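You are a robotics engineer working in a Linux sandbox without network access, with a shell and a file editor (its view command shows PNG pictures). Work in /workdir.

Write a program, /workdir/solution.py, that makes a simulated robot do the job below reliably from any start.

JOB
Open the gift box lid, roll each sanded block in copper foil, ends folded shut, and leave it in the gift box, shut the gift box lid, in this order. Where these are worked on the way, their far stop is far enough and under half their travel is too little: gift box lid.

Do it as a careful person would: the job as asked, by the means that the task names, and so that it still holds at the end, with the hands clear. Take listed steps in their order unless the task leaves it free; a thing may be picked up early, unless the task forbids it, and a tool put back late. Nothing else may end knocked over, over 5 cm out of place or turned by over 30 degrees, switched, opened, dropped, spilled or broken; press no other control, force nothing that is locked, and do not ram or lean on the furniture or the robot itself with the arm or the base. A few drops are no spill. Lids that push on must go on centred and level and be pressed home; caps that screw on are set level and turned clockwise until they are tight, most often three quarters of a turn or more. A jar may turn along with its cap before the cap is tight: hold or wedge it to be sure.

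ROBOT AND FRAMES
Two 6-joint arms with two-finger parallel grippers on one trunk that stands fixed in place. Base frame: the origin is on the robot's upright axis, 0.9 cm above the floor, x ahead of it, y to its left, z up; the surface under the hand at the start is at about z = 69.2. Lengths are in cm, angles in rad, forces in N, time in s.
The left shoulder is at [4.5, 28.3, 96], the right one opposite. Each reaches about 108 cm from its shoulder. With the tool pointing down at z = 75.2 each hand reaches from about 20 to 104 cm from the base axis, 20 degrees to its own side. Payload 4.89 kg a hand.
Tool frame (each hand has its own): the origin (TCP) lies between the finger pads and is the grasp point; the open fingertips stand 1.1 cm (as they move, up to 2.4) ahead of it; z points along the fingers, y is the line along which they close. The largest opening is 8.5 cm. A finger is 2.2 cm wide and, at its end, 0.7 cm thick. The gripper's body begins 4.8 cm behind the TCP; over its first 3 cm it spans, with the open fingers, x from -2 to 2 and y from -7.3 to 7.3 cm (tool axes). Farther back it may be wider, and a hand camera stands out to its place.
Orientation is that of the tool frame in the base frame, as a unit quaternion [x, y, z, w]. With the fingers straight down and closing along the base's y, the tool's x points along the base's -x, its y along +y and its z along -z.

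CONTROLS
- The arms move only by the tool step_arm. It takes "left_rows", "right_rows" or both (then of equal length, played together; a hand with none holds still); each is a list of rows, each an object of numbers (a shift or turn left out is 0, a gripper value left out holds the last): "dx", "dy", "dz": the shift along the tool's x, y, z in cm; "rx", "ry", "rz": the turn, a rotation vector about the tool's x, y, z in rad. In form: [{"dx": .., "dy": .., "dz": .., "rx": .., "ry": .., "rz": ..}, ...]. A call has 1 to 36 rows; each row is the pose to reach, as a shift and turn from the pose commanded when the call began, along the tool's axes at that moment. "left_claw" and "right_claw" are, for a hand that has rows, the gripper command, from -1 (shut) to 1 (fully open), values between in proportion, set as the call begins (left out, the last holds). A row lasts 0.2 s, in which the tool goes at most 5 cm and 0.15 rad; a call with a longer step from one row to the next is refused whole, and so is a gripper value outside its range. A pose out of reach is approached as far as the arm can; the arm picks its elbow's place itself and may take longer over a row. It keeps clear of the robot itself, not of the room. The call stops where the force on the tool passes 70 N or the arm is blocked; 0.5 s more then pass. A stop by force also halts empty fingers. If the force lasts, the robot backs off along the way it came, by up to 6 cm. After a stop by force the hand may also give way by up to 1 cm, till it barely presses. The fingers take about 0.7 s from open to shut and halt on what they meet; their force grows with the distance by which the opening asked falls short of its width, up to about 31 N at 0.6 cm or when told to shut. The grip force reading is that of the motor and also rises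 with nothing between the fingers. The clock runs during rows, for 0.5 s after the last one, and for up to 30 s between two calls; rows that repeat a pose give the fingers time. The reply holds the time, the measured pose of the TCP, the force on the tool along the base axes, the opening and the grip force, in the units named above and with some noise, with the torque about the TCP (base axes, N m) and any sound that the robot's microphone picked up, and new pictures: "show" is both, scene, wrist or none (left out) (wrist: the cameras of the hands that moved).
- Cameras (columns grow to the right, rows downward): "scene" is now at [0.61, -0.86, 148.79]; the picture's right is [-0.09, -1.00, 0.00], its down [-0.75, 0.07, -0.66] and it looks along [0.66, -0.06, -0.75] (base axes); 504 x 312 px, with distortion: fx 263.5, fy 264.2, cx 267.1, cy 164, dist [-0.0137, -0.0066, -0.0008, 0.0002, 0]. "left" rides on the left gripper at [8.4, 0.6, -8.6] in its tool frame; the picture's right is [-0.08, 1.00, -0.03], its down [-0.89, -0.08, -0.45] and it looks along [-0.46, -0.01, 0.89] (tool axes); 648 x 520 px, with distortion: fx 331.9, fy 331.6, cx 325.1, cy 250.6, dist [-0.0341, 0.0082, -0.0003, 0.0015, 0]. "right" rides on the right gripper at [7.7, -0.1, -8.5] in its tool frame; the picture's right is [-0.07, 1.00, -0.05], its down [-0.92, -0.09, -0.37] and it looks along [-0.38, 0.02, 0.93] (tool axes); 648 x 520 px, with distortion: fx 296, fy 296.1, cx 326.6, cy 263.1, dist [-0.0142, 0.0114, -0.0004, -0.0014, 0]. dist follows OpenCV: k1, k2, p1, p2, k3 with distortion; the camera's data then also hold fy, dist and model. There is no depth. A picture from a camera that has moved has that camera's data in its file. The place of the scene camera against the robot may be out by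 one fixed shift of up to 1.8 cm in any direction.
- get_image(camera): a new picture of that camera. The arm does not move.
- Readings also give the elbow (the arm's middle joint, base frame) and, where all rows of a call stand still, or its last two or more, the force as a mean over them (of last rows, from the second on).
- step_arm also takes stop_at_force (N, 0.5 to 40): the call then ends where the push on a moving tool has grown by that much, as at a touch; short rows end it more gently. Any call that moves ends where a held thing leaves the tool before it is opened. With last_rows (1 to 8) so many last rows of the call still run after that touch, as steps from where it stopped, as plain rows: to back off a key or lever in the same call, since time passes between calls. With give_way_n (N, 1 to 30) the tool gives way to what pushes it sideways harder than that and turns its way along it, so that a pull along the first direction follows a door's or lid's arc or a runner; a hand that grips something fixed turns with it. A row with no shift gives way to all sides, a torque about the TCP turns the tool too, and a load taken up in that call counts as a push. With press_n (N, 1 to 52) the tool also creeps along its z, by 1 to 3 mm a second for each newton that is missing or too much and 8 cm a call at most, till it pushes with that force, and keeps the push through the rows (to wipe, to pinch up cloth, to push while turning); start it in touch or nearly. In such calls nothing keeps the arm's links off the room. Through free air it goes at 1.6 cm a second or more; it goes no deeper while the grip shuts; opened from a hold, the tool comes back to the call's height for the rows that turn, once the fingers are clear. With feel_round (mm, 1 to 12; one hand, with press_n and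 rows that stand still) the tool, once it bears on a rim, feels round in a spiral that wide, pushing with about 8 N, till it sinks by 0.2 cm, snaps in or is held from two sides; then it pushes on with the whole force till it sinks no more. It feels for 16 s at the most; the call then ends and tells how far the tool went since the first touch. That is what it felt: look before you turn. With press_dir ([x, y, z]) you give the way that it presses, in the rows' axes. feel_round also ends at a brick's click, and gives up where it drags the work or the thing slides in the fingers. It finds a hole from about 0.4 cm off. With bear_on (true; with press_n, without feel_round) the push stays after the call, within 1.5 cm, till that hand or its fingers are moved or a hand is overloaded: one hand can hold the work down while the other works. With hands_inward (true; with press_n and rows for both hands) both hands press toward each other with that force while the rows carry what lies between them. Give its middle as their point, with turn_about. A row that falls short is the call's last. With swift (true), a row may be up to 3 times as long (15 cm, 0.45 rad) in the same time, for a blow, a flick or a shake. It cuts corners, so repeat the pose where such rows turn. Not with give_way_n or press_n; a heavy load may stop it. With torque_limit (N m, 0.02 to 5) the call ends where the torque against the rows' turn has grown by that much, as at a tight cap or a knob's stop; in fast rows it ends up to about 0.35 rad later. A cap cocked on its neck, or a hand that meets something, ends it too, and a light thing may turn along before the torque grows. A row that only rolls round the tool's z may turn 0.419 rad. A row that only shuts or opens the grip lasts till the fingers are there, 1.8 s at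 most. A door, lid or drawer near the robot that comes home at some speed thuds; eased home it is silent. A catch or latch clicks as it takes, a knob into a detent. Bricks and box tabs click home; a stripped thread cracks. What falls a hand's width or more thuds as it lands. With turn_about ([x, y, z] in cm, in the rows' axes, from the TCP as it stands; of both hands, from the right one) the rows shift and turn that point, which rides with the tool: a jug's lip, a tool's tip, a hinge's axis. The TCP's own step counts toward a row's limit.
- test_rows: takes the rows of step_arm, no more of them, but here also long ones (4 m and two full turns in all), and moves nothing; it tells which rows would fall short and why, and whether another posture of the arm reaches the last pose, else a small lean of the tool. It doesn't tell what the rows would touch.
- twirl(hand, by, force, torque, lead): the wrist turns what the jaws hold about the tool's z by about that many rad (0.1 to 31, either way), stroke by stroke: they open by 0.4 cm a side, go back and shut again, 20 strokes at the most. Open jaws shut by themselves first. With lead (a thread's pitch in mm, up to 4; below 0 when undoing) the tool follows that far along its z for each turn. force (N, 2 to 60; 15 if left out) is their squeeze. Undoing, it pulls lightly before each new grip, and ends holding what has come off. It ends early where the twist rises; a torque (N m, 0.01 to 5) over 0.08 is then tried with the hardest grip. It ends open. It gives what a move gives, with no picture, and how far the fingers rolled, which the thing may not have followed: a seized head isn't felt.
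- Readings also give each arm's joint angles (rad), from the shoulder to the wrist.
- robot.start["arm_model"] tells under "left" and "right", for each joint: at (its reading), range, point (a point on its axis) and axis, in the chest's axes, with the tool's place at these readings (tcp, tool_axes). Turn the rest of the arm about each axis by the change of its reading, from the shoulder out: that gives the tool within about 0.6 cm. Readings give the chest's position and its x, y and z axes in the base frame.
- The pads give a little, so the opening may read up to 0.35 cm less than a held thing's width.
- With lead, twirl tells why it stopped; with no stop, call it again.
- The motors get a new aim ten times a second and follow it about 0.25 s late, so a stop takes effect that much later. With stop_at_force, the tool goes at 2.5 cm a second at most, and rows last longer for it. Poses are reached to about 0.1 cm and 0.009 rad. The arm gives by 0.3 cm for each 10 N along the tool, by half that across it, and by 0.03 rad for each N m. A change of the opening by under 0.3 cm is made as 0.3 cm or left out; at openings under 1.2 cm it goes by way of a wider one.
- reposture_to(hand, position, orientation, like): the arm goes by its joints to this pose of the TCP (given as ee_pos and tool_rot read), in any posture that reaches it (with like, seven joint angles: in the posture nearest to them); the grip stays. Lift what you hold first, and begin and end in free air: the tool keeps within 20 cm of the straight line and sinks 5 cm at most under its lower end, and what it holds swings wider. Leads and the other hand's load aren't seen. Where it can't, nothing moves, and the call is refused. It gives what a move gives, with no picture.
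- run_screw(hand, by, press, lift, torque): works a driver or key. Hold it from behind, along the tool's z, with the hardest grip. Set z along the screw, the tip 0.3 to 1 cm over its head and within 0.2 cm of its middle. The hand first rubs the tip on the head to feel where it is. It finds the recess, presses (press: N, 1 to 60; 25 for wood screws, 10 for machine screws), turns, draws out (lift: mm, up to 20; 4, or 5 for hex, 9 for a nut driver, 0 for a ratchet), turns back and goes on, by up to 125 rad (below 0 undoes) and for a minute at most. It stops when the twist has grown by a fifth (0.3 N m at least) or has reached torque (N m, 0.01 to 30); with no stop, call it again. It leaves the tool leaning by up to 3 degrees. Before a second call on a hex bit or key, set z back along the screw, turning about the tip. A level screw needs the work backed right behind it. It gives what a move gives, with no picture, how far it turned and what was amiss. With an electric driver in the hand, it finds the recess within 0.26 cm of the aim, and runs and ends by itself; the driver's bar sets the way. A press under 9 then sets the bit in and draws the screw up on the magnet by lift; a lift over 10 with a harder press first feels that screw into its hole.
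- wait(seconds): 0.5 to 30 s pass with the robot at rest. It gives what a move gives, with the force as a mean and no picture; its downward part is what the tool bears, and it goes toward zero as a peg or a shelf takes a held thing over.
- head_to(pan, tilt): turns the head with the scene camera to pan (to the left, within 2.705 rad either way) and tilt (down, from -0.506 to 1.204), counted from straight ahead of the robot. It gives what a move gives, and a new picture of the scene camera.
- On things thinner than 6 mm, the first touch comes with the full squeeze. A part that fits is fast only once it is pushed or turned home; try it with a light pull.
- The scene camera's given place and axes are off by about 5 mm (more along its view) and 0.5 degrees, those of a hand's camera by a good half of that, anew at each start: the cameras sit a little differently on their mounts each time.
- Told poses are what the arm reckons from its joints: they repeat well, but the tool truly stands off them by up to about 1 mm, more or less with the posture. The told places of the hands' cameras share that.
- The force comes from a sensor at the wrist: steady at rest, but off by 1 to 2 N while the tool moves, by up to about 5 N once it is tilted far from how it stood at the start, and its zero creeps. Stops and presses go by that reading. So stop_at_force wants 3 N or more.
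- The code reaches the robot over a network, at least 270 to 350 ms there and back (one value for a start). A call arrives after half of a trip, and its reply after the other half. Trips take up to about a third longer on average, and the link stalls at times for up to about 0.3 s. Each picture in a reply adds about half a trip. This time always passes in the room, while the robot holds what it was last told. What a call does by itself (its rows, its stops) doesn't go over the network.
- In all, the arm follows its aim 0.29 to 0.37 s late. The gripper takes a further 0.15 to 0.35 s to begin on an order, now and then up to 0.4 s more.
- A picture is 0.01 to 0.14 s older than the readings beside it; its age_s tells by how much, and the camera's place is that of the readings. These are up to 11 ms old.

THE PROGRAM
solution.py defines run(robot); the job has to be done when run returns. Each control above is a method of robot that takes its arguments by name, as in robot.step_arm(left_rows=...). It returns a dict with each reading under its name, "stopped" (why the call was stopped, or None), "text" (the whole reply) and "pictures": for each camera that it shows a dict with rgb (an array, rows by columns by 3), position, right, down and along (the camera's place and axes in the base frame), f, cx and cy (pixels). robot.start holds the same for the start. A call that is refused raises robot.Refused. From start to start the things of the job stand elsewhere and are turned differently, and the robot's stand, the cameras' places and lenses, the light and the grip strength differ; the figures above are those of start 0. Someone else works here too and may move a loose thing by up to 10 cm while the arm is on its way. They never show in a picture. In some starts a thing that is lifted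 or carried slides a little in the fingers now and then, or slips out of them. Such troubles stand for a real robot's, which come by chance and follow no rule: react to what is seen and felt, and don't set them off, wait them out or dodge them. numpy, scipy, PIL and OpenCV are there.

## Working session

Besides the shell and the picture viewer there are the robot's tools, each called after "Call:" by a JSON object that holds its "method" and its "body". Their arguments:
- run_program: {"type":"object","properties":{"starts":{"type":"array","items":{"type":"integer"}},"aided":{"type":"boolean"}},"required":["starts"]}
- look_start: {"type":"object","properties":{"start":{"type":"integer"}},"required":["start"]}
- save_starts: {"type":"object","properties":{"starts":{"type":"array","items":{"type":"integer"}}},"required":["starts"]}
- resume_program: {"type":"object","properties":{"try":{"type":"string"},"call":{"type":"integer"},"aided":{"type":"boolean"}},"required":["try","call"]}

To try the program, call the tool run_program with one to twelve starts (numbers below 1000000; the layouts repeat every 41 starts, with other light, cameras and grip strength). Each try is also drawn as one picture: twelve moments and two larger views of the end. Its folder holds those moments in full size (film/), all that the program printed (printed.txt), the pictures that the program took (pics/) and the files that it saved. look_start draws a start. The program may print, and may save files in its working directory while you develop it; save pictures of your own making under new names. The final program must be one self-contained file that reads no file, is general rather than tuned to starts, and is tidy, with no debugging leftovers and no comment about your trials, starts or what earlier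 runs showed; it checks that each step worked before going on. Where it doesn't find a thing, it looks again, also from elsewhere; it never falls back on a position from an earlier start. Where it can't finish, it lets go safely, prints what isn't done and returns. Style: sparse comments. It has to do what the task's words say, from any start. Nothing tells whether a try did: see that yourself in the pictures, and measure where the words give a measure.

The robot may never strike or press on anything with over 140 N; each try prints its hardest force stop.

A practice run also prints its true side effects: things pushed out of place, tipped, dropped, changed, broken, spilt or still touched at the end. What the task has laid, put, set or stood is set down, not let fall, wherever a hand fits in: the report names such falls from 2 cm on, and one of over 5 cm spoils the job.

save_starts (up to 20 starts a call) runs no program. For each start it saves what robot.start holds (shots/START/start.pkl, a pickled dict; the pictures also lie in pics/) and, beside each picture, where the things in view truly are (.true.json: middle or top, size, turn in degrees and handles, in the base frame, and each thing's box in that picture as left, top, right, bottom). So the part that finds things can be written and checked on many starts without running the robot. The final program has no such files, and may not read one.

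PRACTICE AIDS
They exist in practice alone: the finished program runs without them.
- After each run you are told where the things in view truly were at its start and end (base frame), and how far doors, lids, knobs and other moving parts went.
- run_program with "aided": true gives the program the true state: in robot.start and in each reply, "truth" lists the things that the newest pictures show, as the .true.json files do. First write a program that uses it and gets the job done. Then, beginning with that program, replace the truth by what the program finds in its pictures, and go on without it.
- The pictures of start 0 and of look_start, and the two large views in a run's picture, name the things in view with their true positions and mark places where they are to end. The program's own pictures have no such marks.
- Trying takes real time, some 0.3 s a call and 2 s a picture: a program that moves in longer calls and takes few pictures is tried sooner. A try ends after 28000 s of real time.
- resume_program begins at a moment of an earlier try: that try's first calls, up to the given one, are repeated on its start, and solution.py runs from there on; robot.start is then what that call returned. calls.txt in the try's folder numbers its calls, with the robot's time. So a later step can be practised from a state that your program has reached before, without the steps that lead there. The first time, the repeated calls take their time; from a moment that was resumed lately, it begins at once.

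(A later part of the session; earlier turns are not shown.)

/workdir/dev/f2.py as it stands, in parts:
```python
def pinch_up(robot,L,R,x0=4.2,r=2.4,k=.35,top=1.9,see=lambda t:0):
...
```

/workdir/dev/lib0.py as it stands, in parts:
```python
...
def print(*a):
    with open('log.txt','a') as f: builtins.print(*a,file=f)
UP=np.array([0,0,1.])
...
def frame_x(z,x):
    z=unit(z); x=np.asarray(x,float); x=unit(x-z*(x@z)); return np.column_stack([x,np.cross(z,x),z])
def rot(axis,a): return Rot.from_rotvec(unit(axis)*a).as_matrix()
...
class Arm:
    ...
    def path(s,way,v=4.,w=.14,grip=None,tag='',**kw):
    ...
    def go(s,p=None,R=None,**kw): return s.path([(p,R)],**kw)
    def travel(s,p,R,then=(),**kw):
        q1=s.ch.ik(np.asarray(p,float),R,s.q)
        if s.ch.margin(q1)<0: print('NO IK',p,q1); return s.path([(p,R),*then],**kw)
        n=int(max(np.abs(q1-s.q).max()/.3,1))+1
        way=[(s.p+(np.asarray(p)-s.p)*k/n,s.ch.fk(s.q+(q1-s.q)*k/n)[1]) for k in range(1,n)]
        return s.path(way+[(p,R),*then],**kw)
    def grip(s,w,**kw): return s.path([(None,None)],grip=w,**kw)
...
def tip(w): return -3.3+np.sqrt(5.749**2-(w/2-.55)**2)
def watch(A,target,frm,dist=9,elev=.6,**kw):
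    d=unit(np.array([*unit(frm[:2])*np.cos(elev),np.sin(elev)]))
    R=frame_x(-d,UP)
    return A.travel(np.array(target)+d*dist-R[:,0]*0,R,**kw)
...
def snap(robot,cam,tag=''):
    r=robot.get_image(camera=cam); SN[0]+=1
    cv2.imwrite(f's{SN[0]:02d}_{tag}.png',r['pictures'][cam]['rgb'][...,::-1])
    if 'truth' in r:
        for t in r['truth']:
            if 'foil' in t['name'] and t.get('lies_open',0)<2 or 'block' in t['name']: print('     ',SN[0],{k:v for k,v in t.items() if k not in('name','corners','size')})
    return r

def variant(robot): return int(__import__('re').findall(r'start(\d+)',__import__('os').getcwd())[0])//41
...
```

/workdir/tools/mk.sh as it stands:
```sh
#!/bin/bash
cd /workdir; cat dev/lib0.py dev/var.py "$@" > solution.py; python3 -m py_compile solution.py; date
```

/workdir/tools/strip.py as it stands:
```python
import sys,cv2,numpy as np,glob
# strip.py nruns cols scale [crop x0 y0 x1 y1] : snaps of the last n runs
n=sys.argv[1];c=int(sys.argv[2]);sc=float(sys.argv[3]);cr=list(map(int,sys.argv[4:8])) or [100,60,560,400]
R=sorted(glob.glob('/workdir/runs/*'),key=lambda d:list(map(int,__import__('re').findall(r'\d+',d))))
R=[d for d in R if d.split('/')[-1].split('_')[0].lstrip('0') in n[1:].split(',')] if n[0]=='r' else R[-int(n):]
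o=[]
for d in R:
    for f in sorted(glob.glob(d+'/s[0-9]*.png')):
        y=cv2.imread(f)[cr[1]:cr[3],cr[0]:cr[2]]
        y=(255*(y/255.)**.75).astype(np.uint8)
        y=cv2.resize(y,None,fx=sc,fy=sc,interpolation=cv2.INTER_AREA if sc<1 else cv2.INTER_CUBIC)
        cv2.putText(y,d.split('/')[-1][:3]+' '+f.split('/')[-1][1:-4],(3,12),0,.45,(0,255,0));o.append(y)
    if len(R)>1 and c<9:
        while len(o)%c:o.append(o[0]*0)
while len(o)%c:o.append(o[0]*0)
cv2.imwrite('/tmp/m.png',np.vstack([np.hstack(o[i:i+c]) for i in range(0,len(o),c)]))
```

View /tmp/m.png

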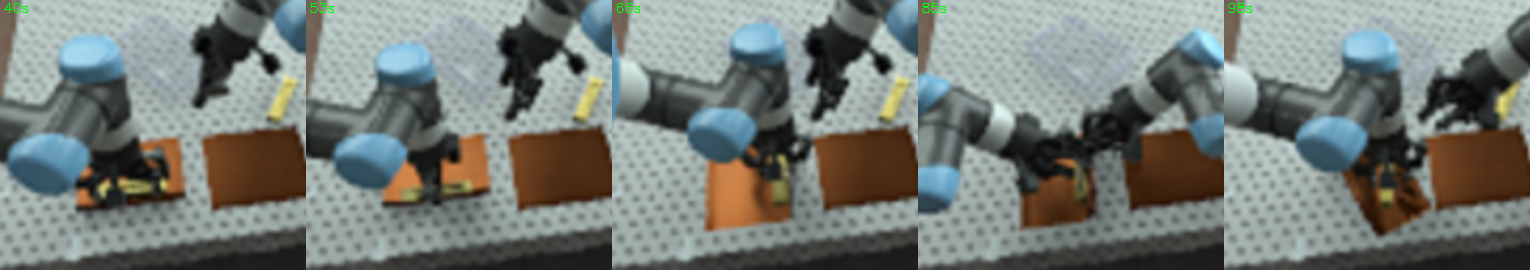

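```bash
cd /workdir; cat > dev/f3.py <<'EOF'
def turn_and_roll(robot,A,B,P,u,a,xc,size,turns=4,see=lambda cam,t:0):
    bl,w,h=size
    t=a;c=-u;k=np.cross(UP,t)
    O=P(8,0,-6)
    def G(C,beta,w,h,dep,off=0,back=0):
        z=rot(k,beta)@-UP
        return C-z*(tip(w)+h/2-dep+back)+c*off,frame_x(z,c)
    A.path([(P(8-(8-xc)*np.cos(b),tip(w)+.25,-6*np.sin(b)),frame_x(-UP,rot(UP,b)@a)) for b in np.linspace(0,np.pi/2,13)])
    lift=.8;oa,ob=2.3,-1.5;q=np.pi/4
    for n in range(turns):
        C0=O+UP*(h/2+.03);E=O+t*w/2
        if n==0: A.grip(w+1.2);A.go(*G(C0,0,w,h,h-.6,oa),v=1);A.grip(0)
        C=lambda b:E+rot(k,b)@(C0-E)+UP*lift*np.sin(2*b)+t*.15*b
        A.path([G(C(b),b,w,h,h-.6,oa) for b in np.linspace(0,q,7)[1:]])
        B.travel(*G(C(q),-q,h,w,w-.7,ob,4),[G(C(q),-q,h,w,w-.7,ob,x) for x in(2.5,1.2,0)],grip=h+1.8)
        B.grip(0);print('WIDTH B',B.w,h)
        A.grip(w+1.1);A.path([G(C(q),q,w,h,h-.6,oa,x) for x in(1,2.5,6,10)])
        B.path([G(C(b),b-2*q,h,w,w-.7,ob) for b in np.linspace(q,2*q,7)[1:]])
        O=O+t*((w+h)/2+.24);w,h=h,w;C0=O+UP*(h/2+.03)
        if n==turns-1: break
        B.grip(w+1.5);B.path([G(C0,0,w,h,h-.7,ob,3.5),G(C0+UP*2,-q,w,h,h-.7,-2,10)])
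        if n==0: see(B.side,f'{n}')
        A.path([G(C0+UP*2,q/2,w,h,h-.6,oa,6),G(C0,0,w,h,h-.6,oa,4),G(C0,0,w,h,h-.6,oa)],v=2,grip=w+3.5)
        A.grip(0);print('WIDTH A',A.w,w)
        if abs(A.w-w)>.45: raise SystemExit('lost')
    return O,t,c
EOF
cat > dev/e29.py <<'EOF'
def run(robot):
    V=variant(robot)%3
    A=Arm(robot,'left');B=Arm(robot,'right')
    P,u,a,Rd,xc,size=pinch_up(robot,A,B)
    O,t,c=turn_and_roll(robot,A,B,P,u,a,xc,size,see=lambda cam,t:snap(robot,cam,t))
    bl,w,h=size;O=P(8,0,0)
    def hold(d,s,lean,cam,back=0):
        z=-UP*np.cos(lean)-d*np.sin(lean)
        return O+d*s+UP*(.25+1.1*np.sin(lean))-z*(tip(w)+back),frame_x(z,cam)
    def park(H,d): H.travel(*hold(d,2,.9,d*-1,19))
    A.go(A.p+t*8+UP*5)
    B.go(O+t*1.5+UP*(.8+tip(w)),frame_x(-UP,-t),w=.14)
    watch(A,O,t+c*.7,dist=19,elev=.6,grip=8.5);snap(robot,'left','rolled')
    if V==0:
        for d in(t,-t):
            B.grip(w+1.6);B.go(*hold(-d,-2,.75,-t));B.grip(0)
            k=np.cross(UP,d);E=O+d*bl/2;p0,R0=B.p,B.R
            T=lambda tau,x,z:(E+d*x+UP*z+rot(k,tau)@(p0-E),rot(k,tau)@R0)
            A.go(O+t*22+c*16+UP*16)
            B.path([T(0,0,1),T(.7,-5,3.5),T(1.55,-9,4.3)])
            B.path([T(1.55,-9+4*np.sin(b),.25+3.4*np.cos(b)) for b in np.linspace(0,1.57,7)]+[T(1.55,-3.5,.2)],v=1)
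            snap(robot,'left','stand')
            B.path([T(1.,-1.5,.3),T(.5,0,.25),T(0,0,.05)],v=1)
    else:
        H,K,d=B,A,t
        B.grip(w+1.6);B.go(*hold(-d,1,.6,-d));B.grip(0)
        for i in range(2):
            E=O+d*bl/2;sg=np.cross(d,c)[2]
            if V==1:
                p=E+d*2.3+UP*(tip(0)+.15)
                K.travel(p+UP*6,frame_x(-UP,d),[(p,None)],grip=7.5);K.grip(0)
                K.path([(E+d*(1.1-.35*b)+c*.3*b+rot(UP,sg*b)@(d*1.2)+UP*(tip(0)+.15),rot(UP,sg*b)@frame_x(-UP,d)) for b in np.linspace(0,1.6,13)[1:]])
                print('WIDTH f',K.f);K.grip(.6);K.go(K.p+UP*7,v=1.5)
            else:
                Q=frame_x(-UP,c);F=lambda x,y:(E+d*x+c*y+UP*(tip(0)+.15),Q)
                K.travel(F(2.2,-5.5)[0]+UP*6,Q,[F(2.2,-5.5)],grip=0)
                K.path([F(2.2,-2.6),F(1.4,-1.5),F(1.,0),F(.8,1.2),F(.8,2.8),F(-1.5,2.9),F(-1.5,2.5),F(-1.5,4)],v=.6)
                print('WIDTH f',K.f);K.go(K.p+UP*7,v=1.5)
            watch(K,E,d+c*.5,dist=10,elev=.7,grip=8.5);snap(robot,K.side,'end')
            if i==0:
                K.travel(*hold(d,1.5,.6,d,6),[hold(d,1.5,.6,d)],grip=w+2.5);H.grip(w+1.6);H.go(*hold(-d,1,.6,-d,8));K.grip(0)
                H,K,d=K,H,-d
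        B,A=H,K
    B.grip(w+1.6);B.go(B.p-B.R[:,2]*10);B.go(B.p+UP*8+t*(8 if B.side=='left' else -8))
    sg=1 if A.side=='left' else -1
    watch(A,O+t*sg*2,t*sg+c*.4,dist=12,elev=.6,grip=8.5);snap(robot,A.side,'done')
    watch(B,O-t*sg*2,-t*sg+c*.4,dist=12,elev=.6,grip=8.5);snap(robot,B.side,'done')
EOF
tools/mk.sh dev/f2.py dev/f3.py dev/e29.py
```

```text
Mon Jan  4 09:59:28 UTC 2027
```

Call:
{"method": "run_program", "body": {"starts": [4,45,86,127,168,209], "aided": true}}

```text
start 4: the program ran to its end; ended at 204 s after 86 calls; force stops 0; side effects: none; picture: runs/046_start4/film.png
truly, at the start (base frame, cm): gift box lid middle [87.2, 4.2, 75.5], turned to -0.0 degrees (shut 0.0, open 175.0); gift box top [87.3, 4.1, 70.4], turned -137.0 degrees; copper foil sheet middle [57.5, 11.1, 70.2], its own corners [[48.7, 20.3, 70.4], [49.4, 1.3, 70.4], [66.3, 1.9, 70.4], [65.7, 20.9, 70.4]], 100% lying open; copper foil sheet middle [58.3, -11.9, 70.2], its own corners [[49.5, -2.7, 70.4], [50.1, -21.7, 70.4], [67.1, -21.1, 70.4], [66.5, -2.1, 70.4]], 100% lying open; sanded block middle [71.2, 23.3, 71.0], turned 109.0 degrees; sanded block middle [73.6, -19.3, 71.0], turned -28.0 degrees
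truly, at the end (base frame, cm): gift box lid middle [87.2, 4.2, 75.5], turned to -0.0 degrees (shut 0.0, open 175.0); gift box top [87.3, 4.1, 70.4], turned -137.0 degrees; copper foil sheet middle [55.8, 11.1, 72.4], its own corners [[51.1, 6.7, 70.5], [52.7, 15.8, 70.5], [60.6, 16.2, 73.4], [55.6, 4.6, 70.8]], 24% lying open; copper foil sheet middle [58.3, -11.9, 70.2], its own corners [[49.5, -2.7, 70.4], [50.1, -21.7, 70.4], [67.1, -21.1, 70.4], [66.5, -2.1, 70.4]], 100% lying open; sanded block middle [58.6, 17.3, 71.0], turned -98.0 degrees; sanded block middle [73.6, -19.3, 71.0], turned -28.0 degrees; gift box middle [87.1, 4.3, 72.5], turned -137.0 degrees
truly, parts that move: gift box lid turns from 0 (shut) to 175 (open) degrees: -0 at the start, -0 to -0 on the way, -0 at the end

start 45: the program ran to its end; ended at 232 s after 93 calls; force stops 0; side effects: none; picture: runs/046_start45/film.png
truly, at the start (base frame, cm): gift box lid middle [87.2, 4.2, 75.5], turned to -0.0 degrees (shut 0.0, open 175.0); gift box top [87.3, 4.1, 70.4], turned -137.0 degrees; copper foil sheet middle [57.5, 11.1, 70.2], its own corners [[48.7, 20.3, 70.4], [49.4, 1.3, 70.4], [66.3, 1.9, 70.4], [65.7, 20.9, 70.4]], 100% lying open; copper foil sheet middle [58.3, -11.9, 70.2], its own corners [[49.5, -2.7, 70.4], [50.1, -21.7, 70.4], [67.1, -21.1, 70.4], [66.5, -2.1, 70.4]], 100% lying open; sanded block middle [71.2, 23.3, 71.0], turned 109.0 degrees; sanded block middle [73.6, -19.3, 71.0], turned -28.0 degrees
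truly, at the end (base frame, cm): gift box lid middle [87.2, 4.2, 75.5], turned to -0.0 degrees (shut 0.0, open 175.0); gift box top [87.3, 4.1, 70.4], turned -137.0 degrees; copper foil sheet middle [57.6, 12.3, 71.2], its own corners [[57.2, 3.9, 72.1], [58.4, 18.3, 72.1], [56.0, 20.9, 71.0], [55.5, 4.7, 70.1]], 19% lying open; copper foil sheet middle [58.3, -11.9, 70.2], its own corners [[49.5, -2.7, 70.4], [50.1, -21.7, 70.4], [67.1, -21.1, 70.4], [66.5, -2.1, 70.4]], 100% lying open; sanded block middle [57.4, 12.0, 71.1], turned -88.0 degrees; sanded block middle [73.6, -19.3, 71.0], turned -28.0 degrees; gift box middle [87.1, 4.3, 72.5], turned -137.0 degrees
truly, parts that move: gift box lid turns from 0 (shut) to 175 (open) degrees: -0 at the start, -0 to -0 on the way, -0 at the end

start 86: the program ran to its end; ended at 215 s after 88 calls; force stops 0; side effects: none; picture: runs/046_start86/film.png
truly, at the start (base frame, cm): gift box lid middle [87.2, 4.2, 75.5], turned to -0.0 degrees (shut 0.0, open 175.0); gift box top [87.3, 4.1, 70.4], turned -137.0 degrees; copper foil sheet middle [57.5, 11.1, 70.2], its own corners [[48.7, 20.3, 70.4], [49.4, 1.3, 70.4], [66.3, 1.9, 70.4], [65.7, 20.9, 70.4]], 100% lying open; copper foil sheet middle [58.3, -11.9, 70.2], its own corners [[49.5, -2.7, 70.4], [50.1, -21.7, 70.4], [67.1, -21.1, 70.4], [66.5, -2.1, 70.4]], 100% lying open; sanded block middle [71.2, 23.3, 71.0], turned 109.0 degrees; sanded block middle [73.6, -19.3, 71.0], turned -28.0 degrees
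truly, at the end (base frame, cm): gift box lid middle [87.2, 4.2, 75.5], turned to -0.0 degrees (shut 0.0, open 175.0); gift box top [87.3, 4.1, 70.4], turned -137.0 degrees; copper foil sheet middle [57.1, 10.3, 71.2], its own corners [[57.1, 4.8, 72.0], [54.8, 11.7, 71.2], [56.5, 17.7, 72.2], [56.6, 4.7, 70.3]], 19% lying open; copper foil sheet middle [58.3, -11.9, 70.2], its own corners [[49.5, -2.7, 70.4], [50.1, -21.7, 70.4], [67.1, -21.1, 70.4], [66.5, -2.1, 70.4]], 100% lying open; sanded block middle [57.5, 11.1, 71.2], turned -88.0 degrees; sanded block middle [73.6, -19.3, 71.0], turned -28.0 degrees; gift box middle [87.1, 4.3, 72.5], turned -137.0 degrees
truly, parts that move: gift box lid turns from 0 (shut) to 175 (open) degrees: -0 at the start, -0 to -0 on the way, -0 at the end

start 127: the program ran to its end; ended at 203 s after 86 calls; force stops 0; side effects: none; picture: runs/046_start127/film.png
truly, at the start (base frame, cm): gift box lid middle [87.2, 4.2, 75.5], turned to -0.0 degrees (shut 0.0, open 175.0); gift box top [87.3, 4.1, 70.4], turned -137.0 degrees; copper foil sheet middle [57.5, 11.1, 70.2], its own corners [[48.7, 20.3, 70.4], [49.4, 1.3, 70.4], [66.3, 1.9, 70.4], [65.7, 20.9, 70.4]], 100% lying open; copper foil sheet middle [58.3, -11.9, 70.2], its own corners [[49.5, -2.7, 70.4], [50.1, -21.7, 70.4], [67.1, -21.1, 70.4], [66.5, -2.1, 70.4]], 100% lying open; sanded block middle [71.2, 23.3, 71.0], turned 109.0 degrees; sanded block middle [73.6, -19.3, 71.0], turned -28.0 degrees
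truly, at the end (base frame, cm): gift box lid middle [87.2, 4.2, 75.5], turned to -0.0 degrees (shut 0.0, open 175.0); gift box top [87.3, 4.1, 70.4], turned -137.0 degrees; copper foil sheet middle [58.0, 11.5, 71.1], its own corners [[57.5, 5.0, 70.1], [56.4, 17.1, 72.0], [59.7, 14.5, 70.6], [58.9, 9.5, 70.1]], 22% lying open; copper foil sheet middle [58.3, -11.9, 70.2], its own corners [[49.5, -2.7, 70.4], [50.1, -21.7, 70.4], [67.1, -21.1, 70.4], [66.5, -2.1, 70.4]], 100% lying open; sanded block middle [57.5, 11.0, 71.3], turned -88.0 degrees; sanded block middle [73.6, -19.3, 71.0], turned -28.0 degrees; gift box middle [87.1, 4.3, 72.5], turned -137.0 degrees
truly, parts that move: gift box lid turns from 0 (shut) to 175 (open) degrees: -0 at the start, -0 to -0 on the way, -0 at the end

start 168: the program ran to its end; ended at 229 s after 93 calls; force stops 0; side effects: none; picture: runs/046_start168/film.png
truly, at the start (base frame, cm): gift box lid middle [87.2, 4.2, 75.5], turned to -0.0 degrees (shut 0.0, open 175.0); gift box top [87.3, 4.1, 70.4], turned -137.0 degrees; copper foil sheet middle [57.5, 11.1, 70.2], its own corners [[48.7, 20.3, 70.4], [49.4, 1.3, 70.4], [66.3, 1.9, 70.4], [65.7, 20.9, 70.4]], 100% lying open; copper foil sheet middle [58.3, -11.9, 70.2], its own corners [[49.5, -2.7, 70.4], [50.1, -21.7, 70.4], [67.1, -21.1, 70.4], [66.5, -2.1, 70.4]], 100% lying open; sanded block middle [71.2, 23.3, 71.0], turned 109.0 degrees; sanded block middle [73.6, -19.3, 71.0], turned -28.0 degrees
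truly, at the end (base frame, cm): gift box lid middle [87.2, 4.2, 75.5], turned to -0.0 degrees (shut 0.0, open 175.0); gift box top [87.3, 4.1, 70.4], turned -137.0 degrees; copper foil sheet middle [57.6, 11.9, 71.1], its own corners [[57.1, 4.4, 72.9], [56.8, 19.2, 72.6], [56.0, 19.7, 70.6], [56.5, 5.2, 70.2]], 17% lying open; copper foil sheet middle [58.3, -11.9, 70.2], its own corners [[49.5, -2.7, 70.4], [50.1, -21.7, 70.4], [67.1, -21.1, 70.4], [66.5, -2.1, 70.4]], 100% lying open; sanded block middle [57.4, 11.9, 71.1], turned -88.0 degrees; sanded block middle [73.6, -19.3, 71.0], turned -28.0 degrees; gift box middle [87.1, 4.3, 72.5], turned -137.0 degrees
truly, parts that move: gift box lid turns from 0 (shut) to 175 (open) degrees: -0 at the start, -0 to -0 on the way, -0 at the end

start 209: the program ran to its end; ended at 229 s after 88 calls; force stops 0; side effects: none; picture: runs/046_start209/film.png
truly, at the start (base frame, cm): gift box lid middle [87.2, 4.2, 75.5], turned to -0.0 degrees (shut 0.0, open 175.0); gift box top [87.3, 4.1, 70.4], turned -137.0 degrees; copper foil sheet middle [57.5, 11.1, 70.2], its own corners [[48.7, 20.3, 70.4], [49.4, 1.3, 70.4], [66.3, 1.9, 70.4], [65.7, 20.9, 70.4]], 100% lying open; copper foil sheet middle [58.3, -11.9, 70.2], its own corners [[49.5, -2.7, 70.4], [50.1, -21.7, 70.4], [67.1, -21.1, 70.4], [66.5, -2.1, 70.4]], 100% lying open; sanded block middle [71.2, 23.3, 71.0], turned 109.0 degrees; sanded block middle [73.6, -19.3, 71.0], turned -28.0 degrees
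truly, at the end (base frame, cm): gift box lid middle [87.2, 4.2, 75.5], turned to -0.0 degrees (shut 0.0, open 175.0); gift box top [87.3, 4.1, 70.4], turned -137.0 degrees; copper foil sheet middle [57.3, 10.1, 71.4], its own corners [[56.5, 5.3, 72.5], [55.6, 9.6, 71.8], [55.9, 17.9, 71.0], [55.9, 5.4, 70.1]], 18% lying open; copper foil sheet middle [58.3, -11.9, 70.2], its own corners [[49.5, -2.7, 70.4], [50.1, -21.7, 70.4], [67.1, -21.1, 70.4], [66.5, -2.1, 70.4]], 100% lying open; sanded block middle [57.5, 11.0, 71.2], turned -88.0 degrees; sanded block middle [73.6, -19.3, 71.0], turned -28.0 degrees; gift box middle [87.1, 4.3, 72.5], turned -137.0 degrees
truly, parts that move: gift box lid turns from 0 (shut) to 175 (open) degrees: -0 at the start, -0 to -0 on the way, -0 at the end
```

```bash
cd /workdir; python3 tools/strip.py 6 6 0.62 110 60 540 420; for d in runs/046*; do echo $d; grep "WIDTH" $d/log.txt | cut -c7- | tr '\n' ';'; grep "TEXT" $d/log.txt | grep -v "as was asked" | cut -c1-150; done
```

```text
runs/046_start127
B 1.85 1.8;A 1.79 1.8;B 2.77 2.6;A 2.77 2.6;B 1.96 1.8;A 1.93 1.8;B 2.77 2.6;   TEXT []
   TEXT []
   TEXT []
runs/046_start168
B 1.8 1.8;A 1.8 1.8;B 2.76 2.6;A 2.76 2.6;B 1.93 1.8;A 1.8 1.8;B 2.88 2.6;f [-4.3  1.1  0.5];f [ 3.3 -6.7  2.5];   TEXT ['stopped in row 6 (right hand): the held thing left the tool; the commanded pose is now the measured one']
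   TEXT ['stopped in row 1 (left hand): the held thing left the tool; the commanded pose is now the measured one']
runs/046_start209
B 1.81 1.8;A 1.85 1.8;B 2.81 2.6;A 2.77 2.6;B 1.89 1.8;A 1.92 1.8;B 2.77 2.6;f [-0.1 -0.1  0.2];f [ 1.2 -0.7  0.6];runs/046_start4
B 1.88 1.8;A 1.84 1.8;B 2.68 2.6;A 2.76 2.6;B 1.93 1.8;A 1.93 1.8;B 2.81 2.6;   TEXT []
   TEXT []
   TEXT []
runs/046_start45
B 1.83 1.8;A 1.81 1.8;B 2.76 2.6;A 2.76 2.6;B 1.92 1.8;A 1.92 1.8;B 2.76 2.6;f [-3.   1.2  0.8];f [-3.9 -6.7  1.7];runs/046_start86
B 1.84 1.8;A 1.8 1.8;B 2.68 2.6;A 2.76 2.6;B 1.96 1.8;A 1.92 1.8;B 2.88 2.6;f [ 0.8 -0.5 -0.1];f [ 0.4  0.1 -0.2];
```

View /tmp/m.png

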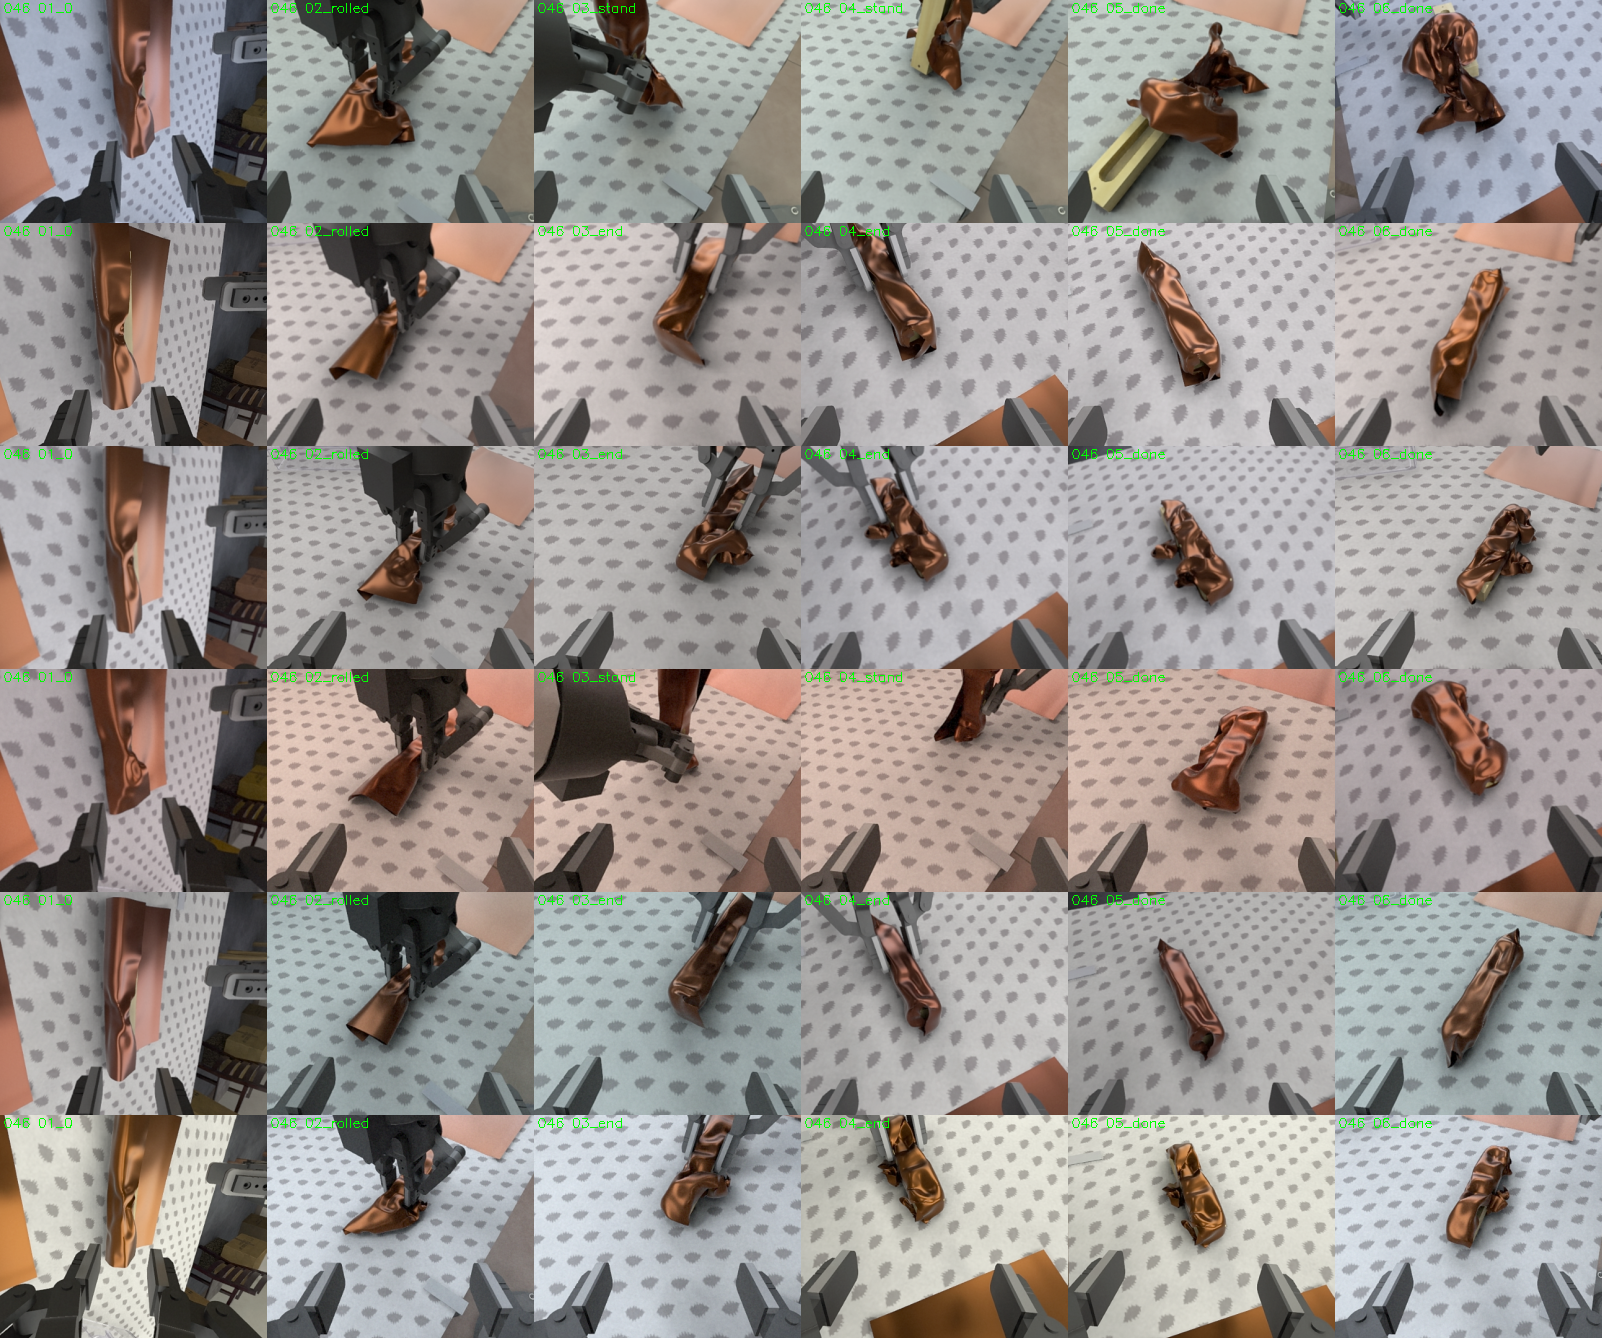

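```bash
cd /workdir
python3 -c "
import cv2,numpy as np
o=[]
for s in(45,168):
  o.append(np.hstack([cv2.resize((255*(cv2.imread(f'runs/046_start{s}/s0{k}.png')[100:350,230:400]/255.)**.6).astype('uint8'),None,fx=1.7,fy=1.7,interpolation=cv2.INTER_CUBIC) for k in('2_rolled','3_end','4_end','5_done','6_done')]))
cv2.imwrite('/tmp/m.png',np.vstack(o))"
```

```text
(no output)
```

View /tmp/m.png

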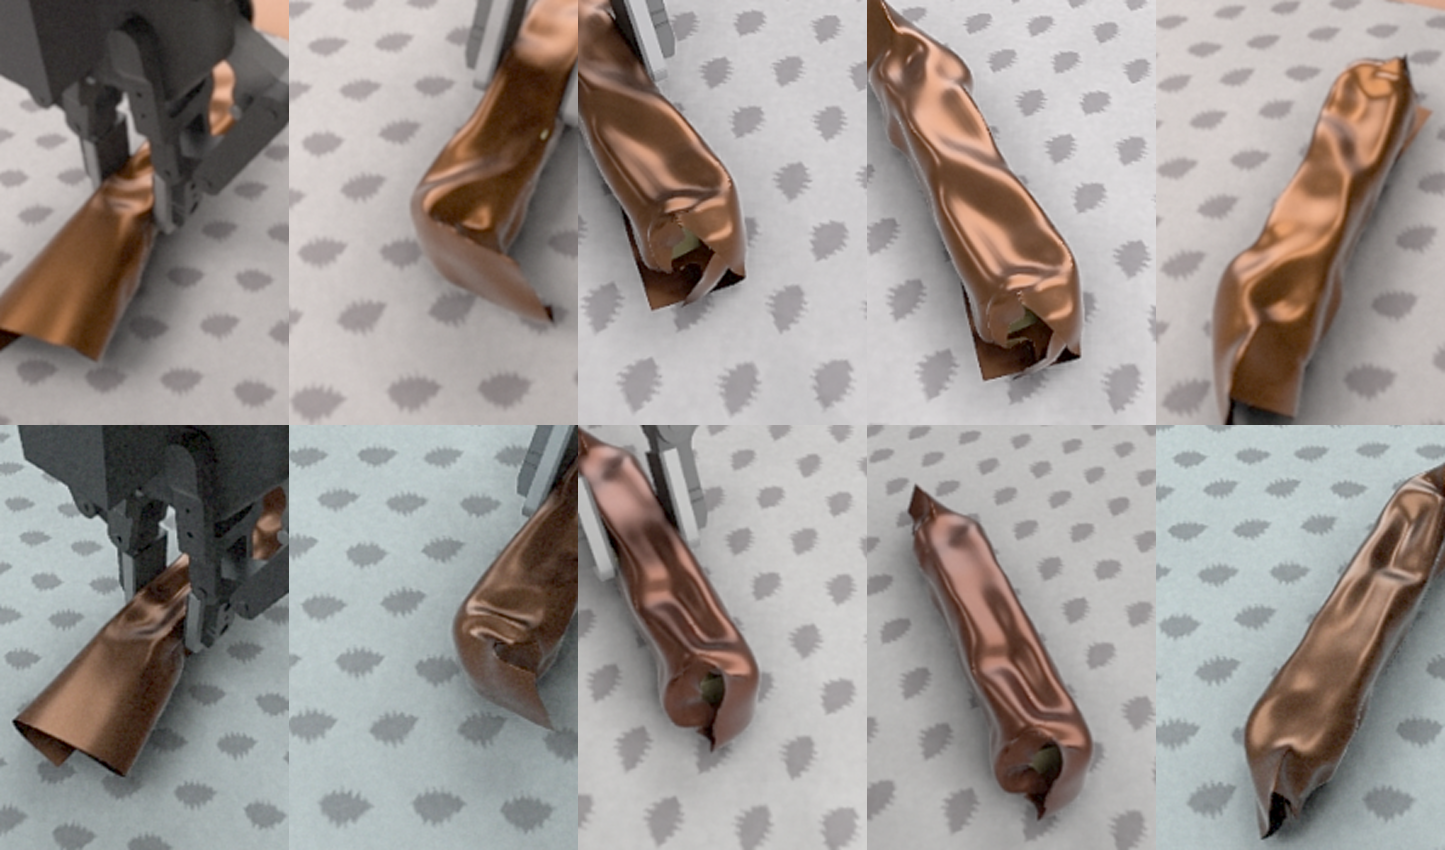

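```bash
cd /workdir; cat > dev/f3.py <<'EOF'
def turn_and_roll(robot,A,B,P,u,a,xc,size,turns=4,span=2.,drag=0,see=lambda cam,t:0):
    bl,w,h=size
    t=a;c=-u;k=np.cross(UP,t)
    O=P(8,0,-6)
    def G(C,beta,w,h,dep,off=0,back=0):
        z=rot(k,beta)@-UP
        return C-z*(tip(w)+h/2-dep+back)+c*off,frame_x(z,c)
    A.path([(P(8-(8-xc)*np.cos(b),tip(w)+.25,-6*np.sin(b)),frame_x(-UP,rot(UP,b)@a)) for b in np.linspace(0,np.pi/2,13)])
    lift=.8;oa=span;q=np.pi/4
    for n in range(turns):
        C0=O+UP*(h/2+.03);E=O+t*w/2;ob=-oa;adv=-drag*(w+h)/2
        if n==0: A.grip(w+1.2);A.go(*G(C0,0,w,h,h-.6,oa),v=1);A.grip(0)
        C=lambda b:E+rot(k,b)@(C0-E)+UP*lift*np.sin(2*b)+t*adv*b/(2*q)
        A.path([G(C(b),b,w,h,h-.6,oa) for b in np.linspace(0,q,7)[1:]])
        B.travel(*G(C(q),-q,h,w,w-.7,ob,4),[G(C(q),-q,h,w,w-.7,ob,x) for x in(2.5,1.2,0)],grip=h+1.8)
        B.grip(0);print('WIDTH B',B.w)
        A.grip(w+1.1);A.path([G(C(q),q,w,h,h-.6,oa,x) for x in(1,2.5,6,10)])
        B.path([G(C(b),b-2*q,h,w,w-.7,ob) for b in np.linspace(q,2*q,7)[1:]])
        O=O+t*((w+h)/2+adv);w,h=h,w;C0=O+UP*(h/2+.03);oa=ob
        if n==turns-1: break
        B.grip(w+1.5);B.path([G(C0,0,w,h,h-.7,ob,3.5),G(C0+UP*2,-q,w,h,h-.7,-2,10)])
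        A.path([G(C0+UP*2,q/2,w,h,h-.6,oa,6),G(C0,0,w,h,h-.6,oa,4),G(C0,0,w,h,h-.6,oa)],v=2,grip=w+3)
        A.grip(0);print('WIDTH A',A.w)
        if abs(A.w-w)>.45: raise SystemExit('lost')
    return O,t,c,ob
EOF
cat > dev/e29.py <<'EOF'
def run(robot):
    V=variant(robot)
    A=Arm(robot,'left');B=Arm(robot,'right')
    P,u,a,Rd,xc,size=pinch_up(robot,A,B)
    O,t,c,ob=turn_and_roll(robot,A,B,P,u,a,xc,size,4,*[(2,0),(3,0),(2,1)][V//3])
    bl,w,h=size;O=P(8,0,0)
    def hold(d,s,lean,cam,back=0):
        z=-UP*np.cos(lean)-d*np.sin(lean)
        return O+d*s+UP*(.25+1.1*np.sin(lean))-z*(tip(w)+back),frame_x(z,cam)
    A.go(A.p+t*8+UP*5)
    B.go(O-t*ob+UP*(.8+tip(w)),frame_x(-UP,-t),w=.14)
    B.grip(w+1.6);B.go(*hold(-t,0,.3,-t,10));snap(robot,'right','rolled')
    H,K,d=B,A,t
    B.path([hold(-d,0,.6,-d,4),hold(-d,0,.6,-d)],v=2,grip=w+3);B.grip(0)
    for i in range(2):
        M=(2*V+(i+V//3)%2)%6
        E=O+d*bl/2;sg=np.cross(d,c)[2]
        Qp=frame_x(-UP,c);F=lambda x,z:(E+d*x+UP*(tip(0)+z),Qp)
        def press():
            K.travel(*F(2.6,6),grip=0);K.path([F(2.6,h+.5)]+[F(.5+2.1*np.cos(b),h+.3-2.05*np.sin(b)) for b in np.linspace(0,1.35,6)]+[F(.95,.12)]*2+[F(1.6,1),F(2,6)],v=1)
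        def pinch(tw):
            p=E+d*2.2+UP*(tip(0)+.05)
            K.travel(p+UP*6,frame_x(-UP,d),[(p+UP*4,None)]*2+[(p-UP*.9,None)],grip=7.5,v=2);K.go(p,grip=3,v=.25);K.grip(0)
            if tw: K.path([(E+d*(1.1+1.1*np.cos(b)+.1*b)+c*1.2*np.sin(b)+UP*(tip(0)+.15),rot(UP,sg*b)@frame_x(-UP,d)) for b in np.linspace(0,tw,13)[1:]])
            print('WIDTH f',K.f);K.go(K.p+d*.3,grip=.8 if tw else 2);K.go(K.p+UP*7,v=1.5)
        if M==0: press()
        if M==1: press();pinch(1.6)
        if M==2: pinch(0);press()
        if M==3: pinch(1.6);press()
        if M==4: pinch(1.6);K.travel(*F(4,6),[F(4,.15)],grip=0);K.path([F(.85,.15)]*2+[F(3,.15),F(3,6)],v=.8)
        if M==5:
            press();p0=H.p;H.go(p0+UP*3.2-d*0);K.path([F(2.6,4.2),F(1.5,2.2),F(1.4,.8),F(3,1),F(4,8)],v=.8)
            H.path([(p0+UP*1.8+d*.6,None),(p0+UP*.7+d*2,None),(p0+UP*.1+d*3.5,None)],v=.7);O=O+d*3.5;E=E+d*3.5
        watch(K,E+UP,d,dist=6,elev=.4,grip=8.5);snap(robot,K.side,f'M{M}')
        if i==0:
            K.travel(*hold(d,3.5,.6,d,6),[hold(d,3.5,.6,d)],grip=w+2.5);H.grip(w+1.6);H.go(*hold(-d,1,.6,-d,8));K.grip(0)
            H,K,d=K,H,-d
EOF
tools/mk.sh dev/f2.py dev/f3.py dev/e29.py
```

```text
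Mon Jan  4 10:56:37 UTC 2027
```

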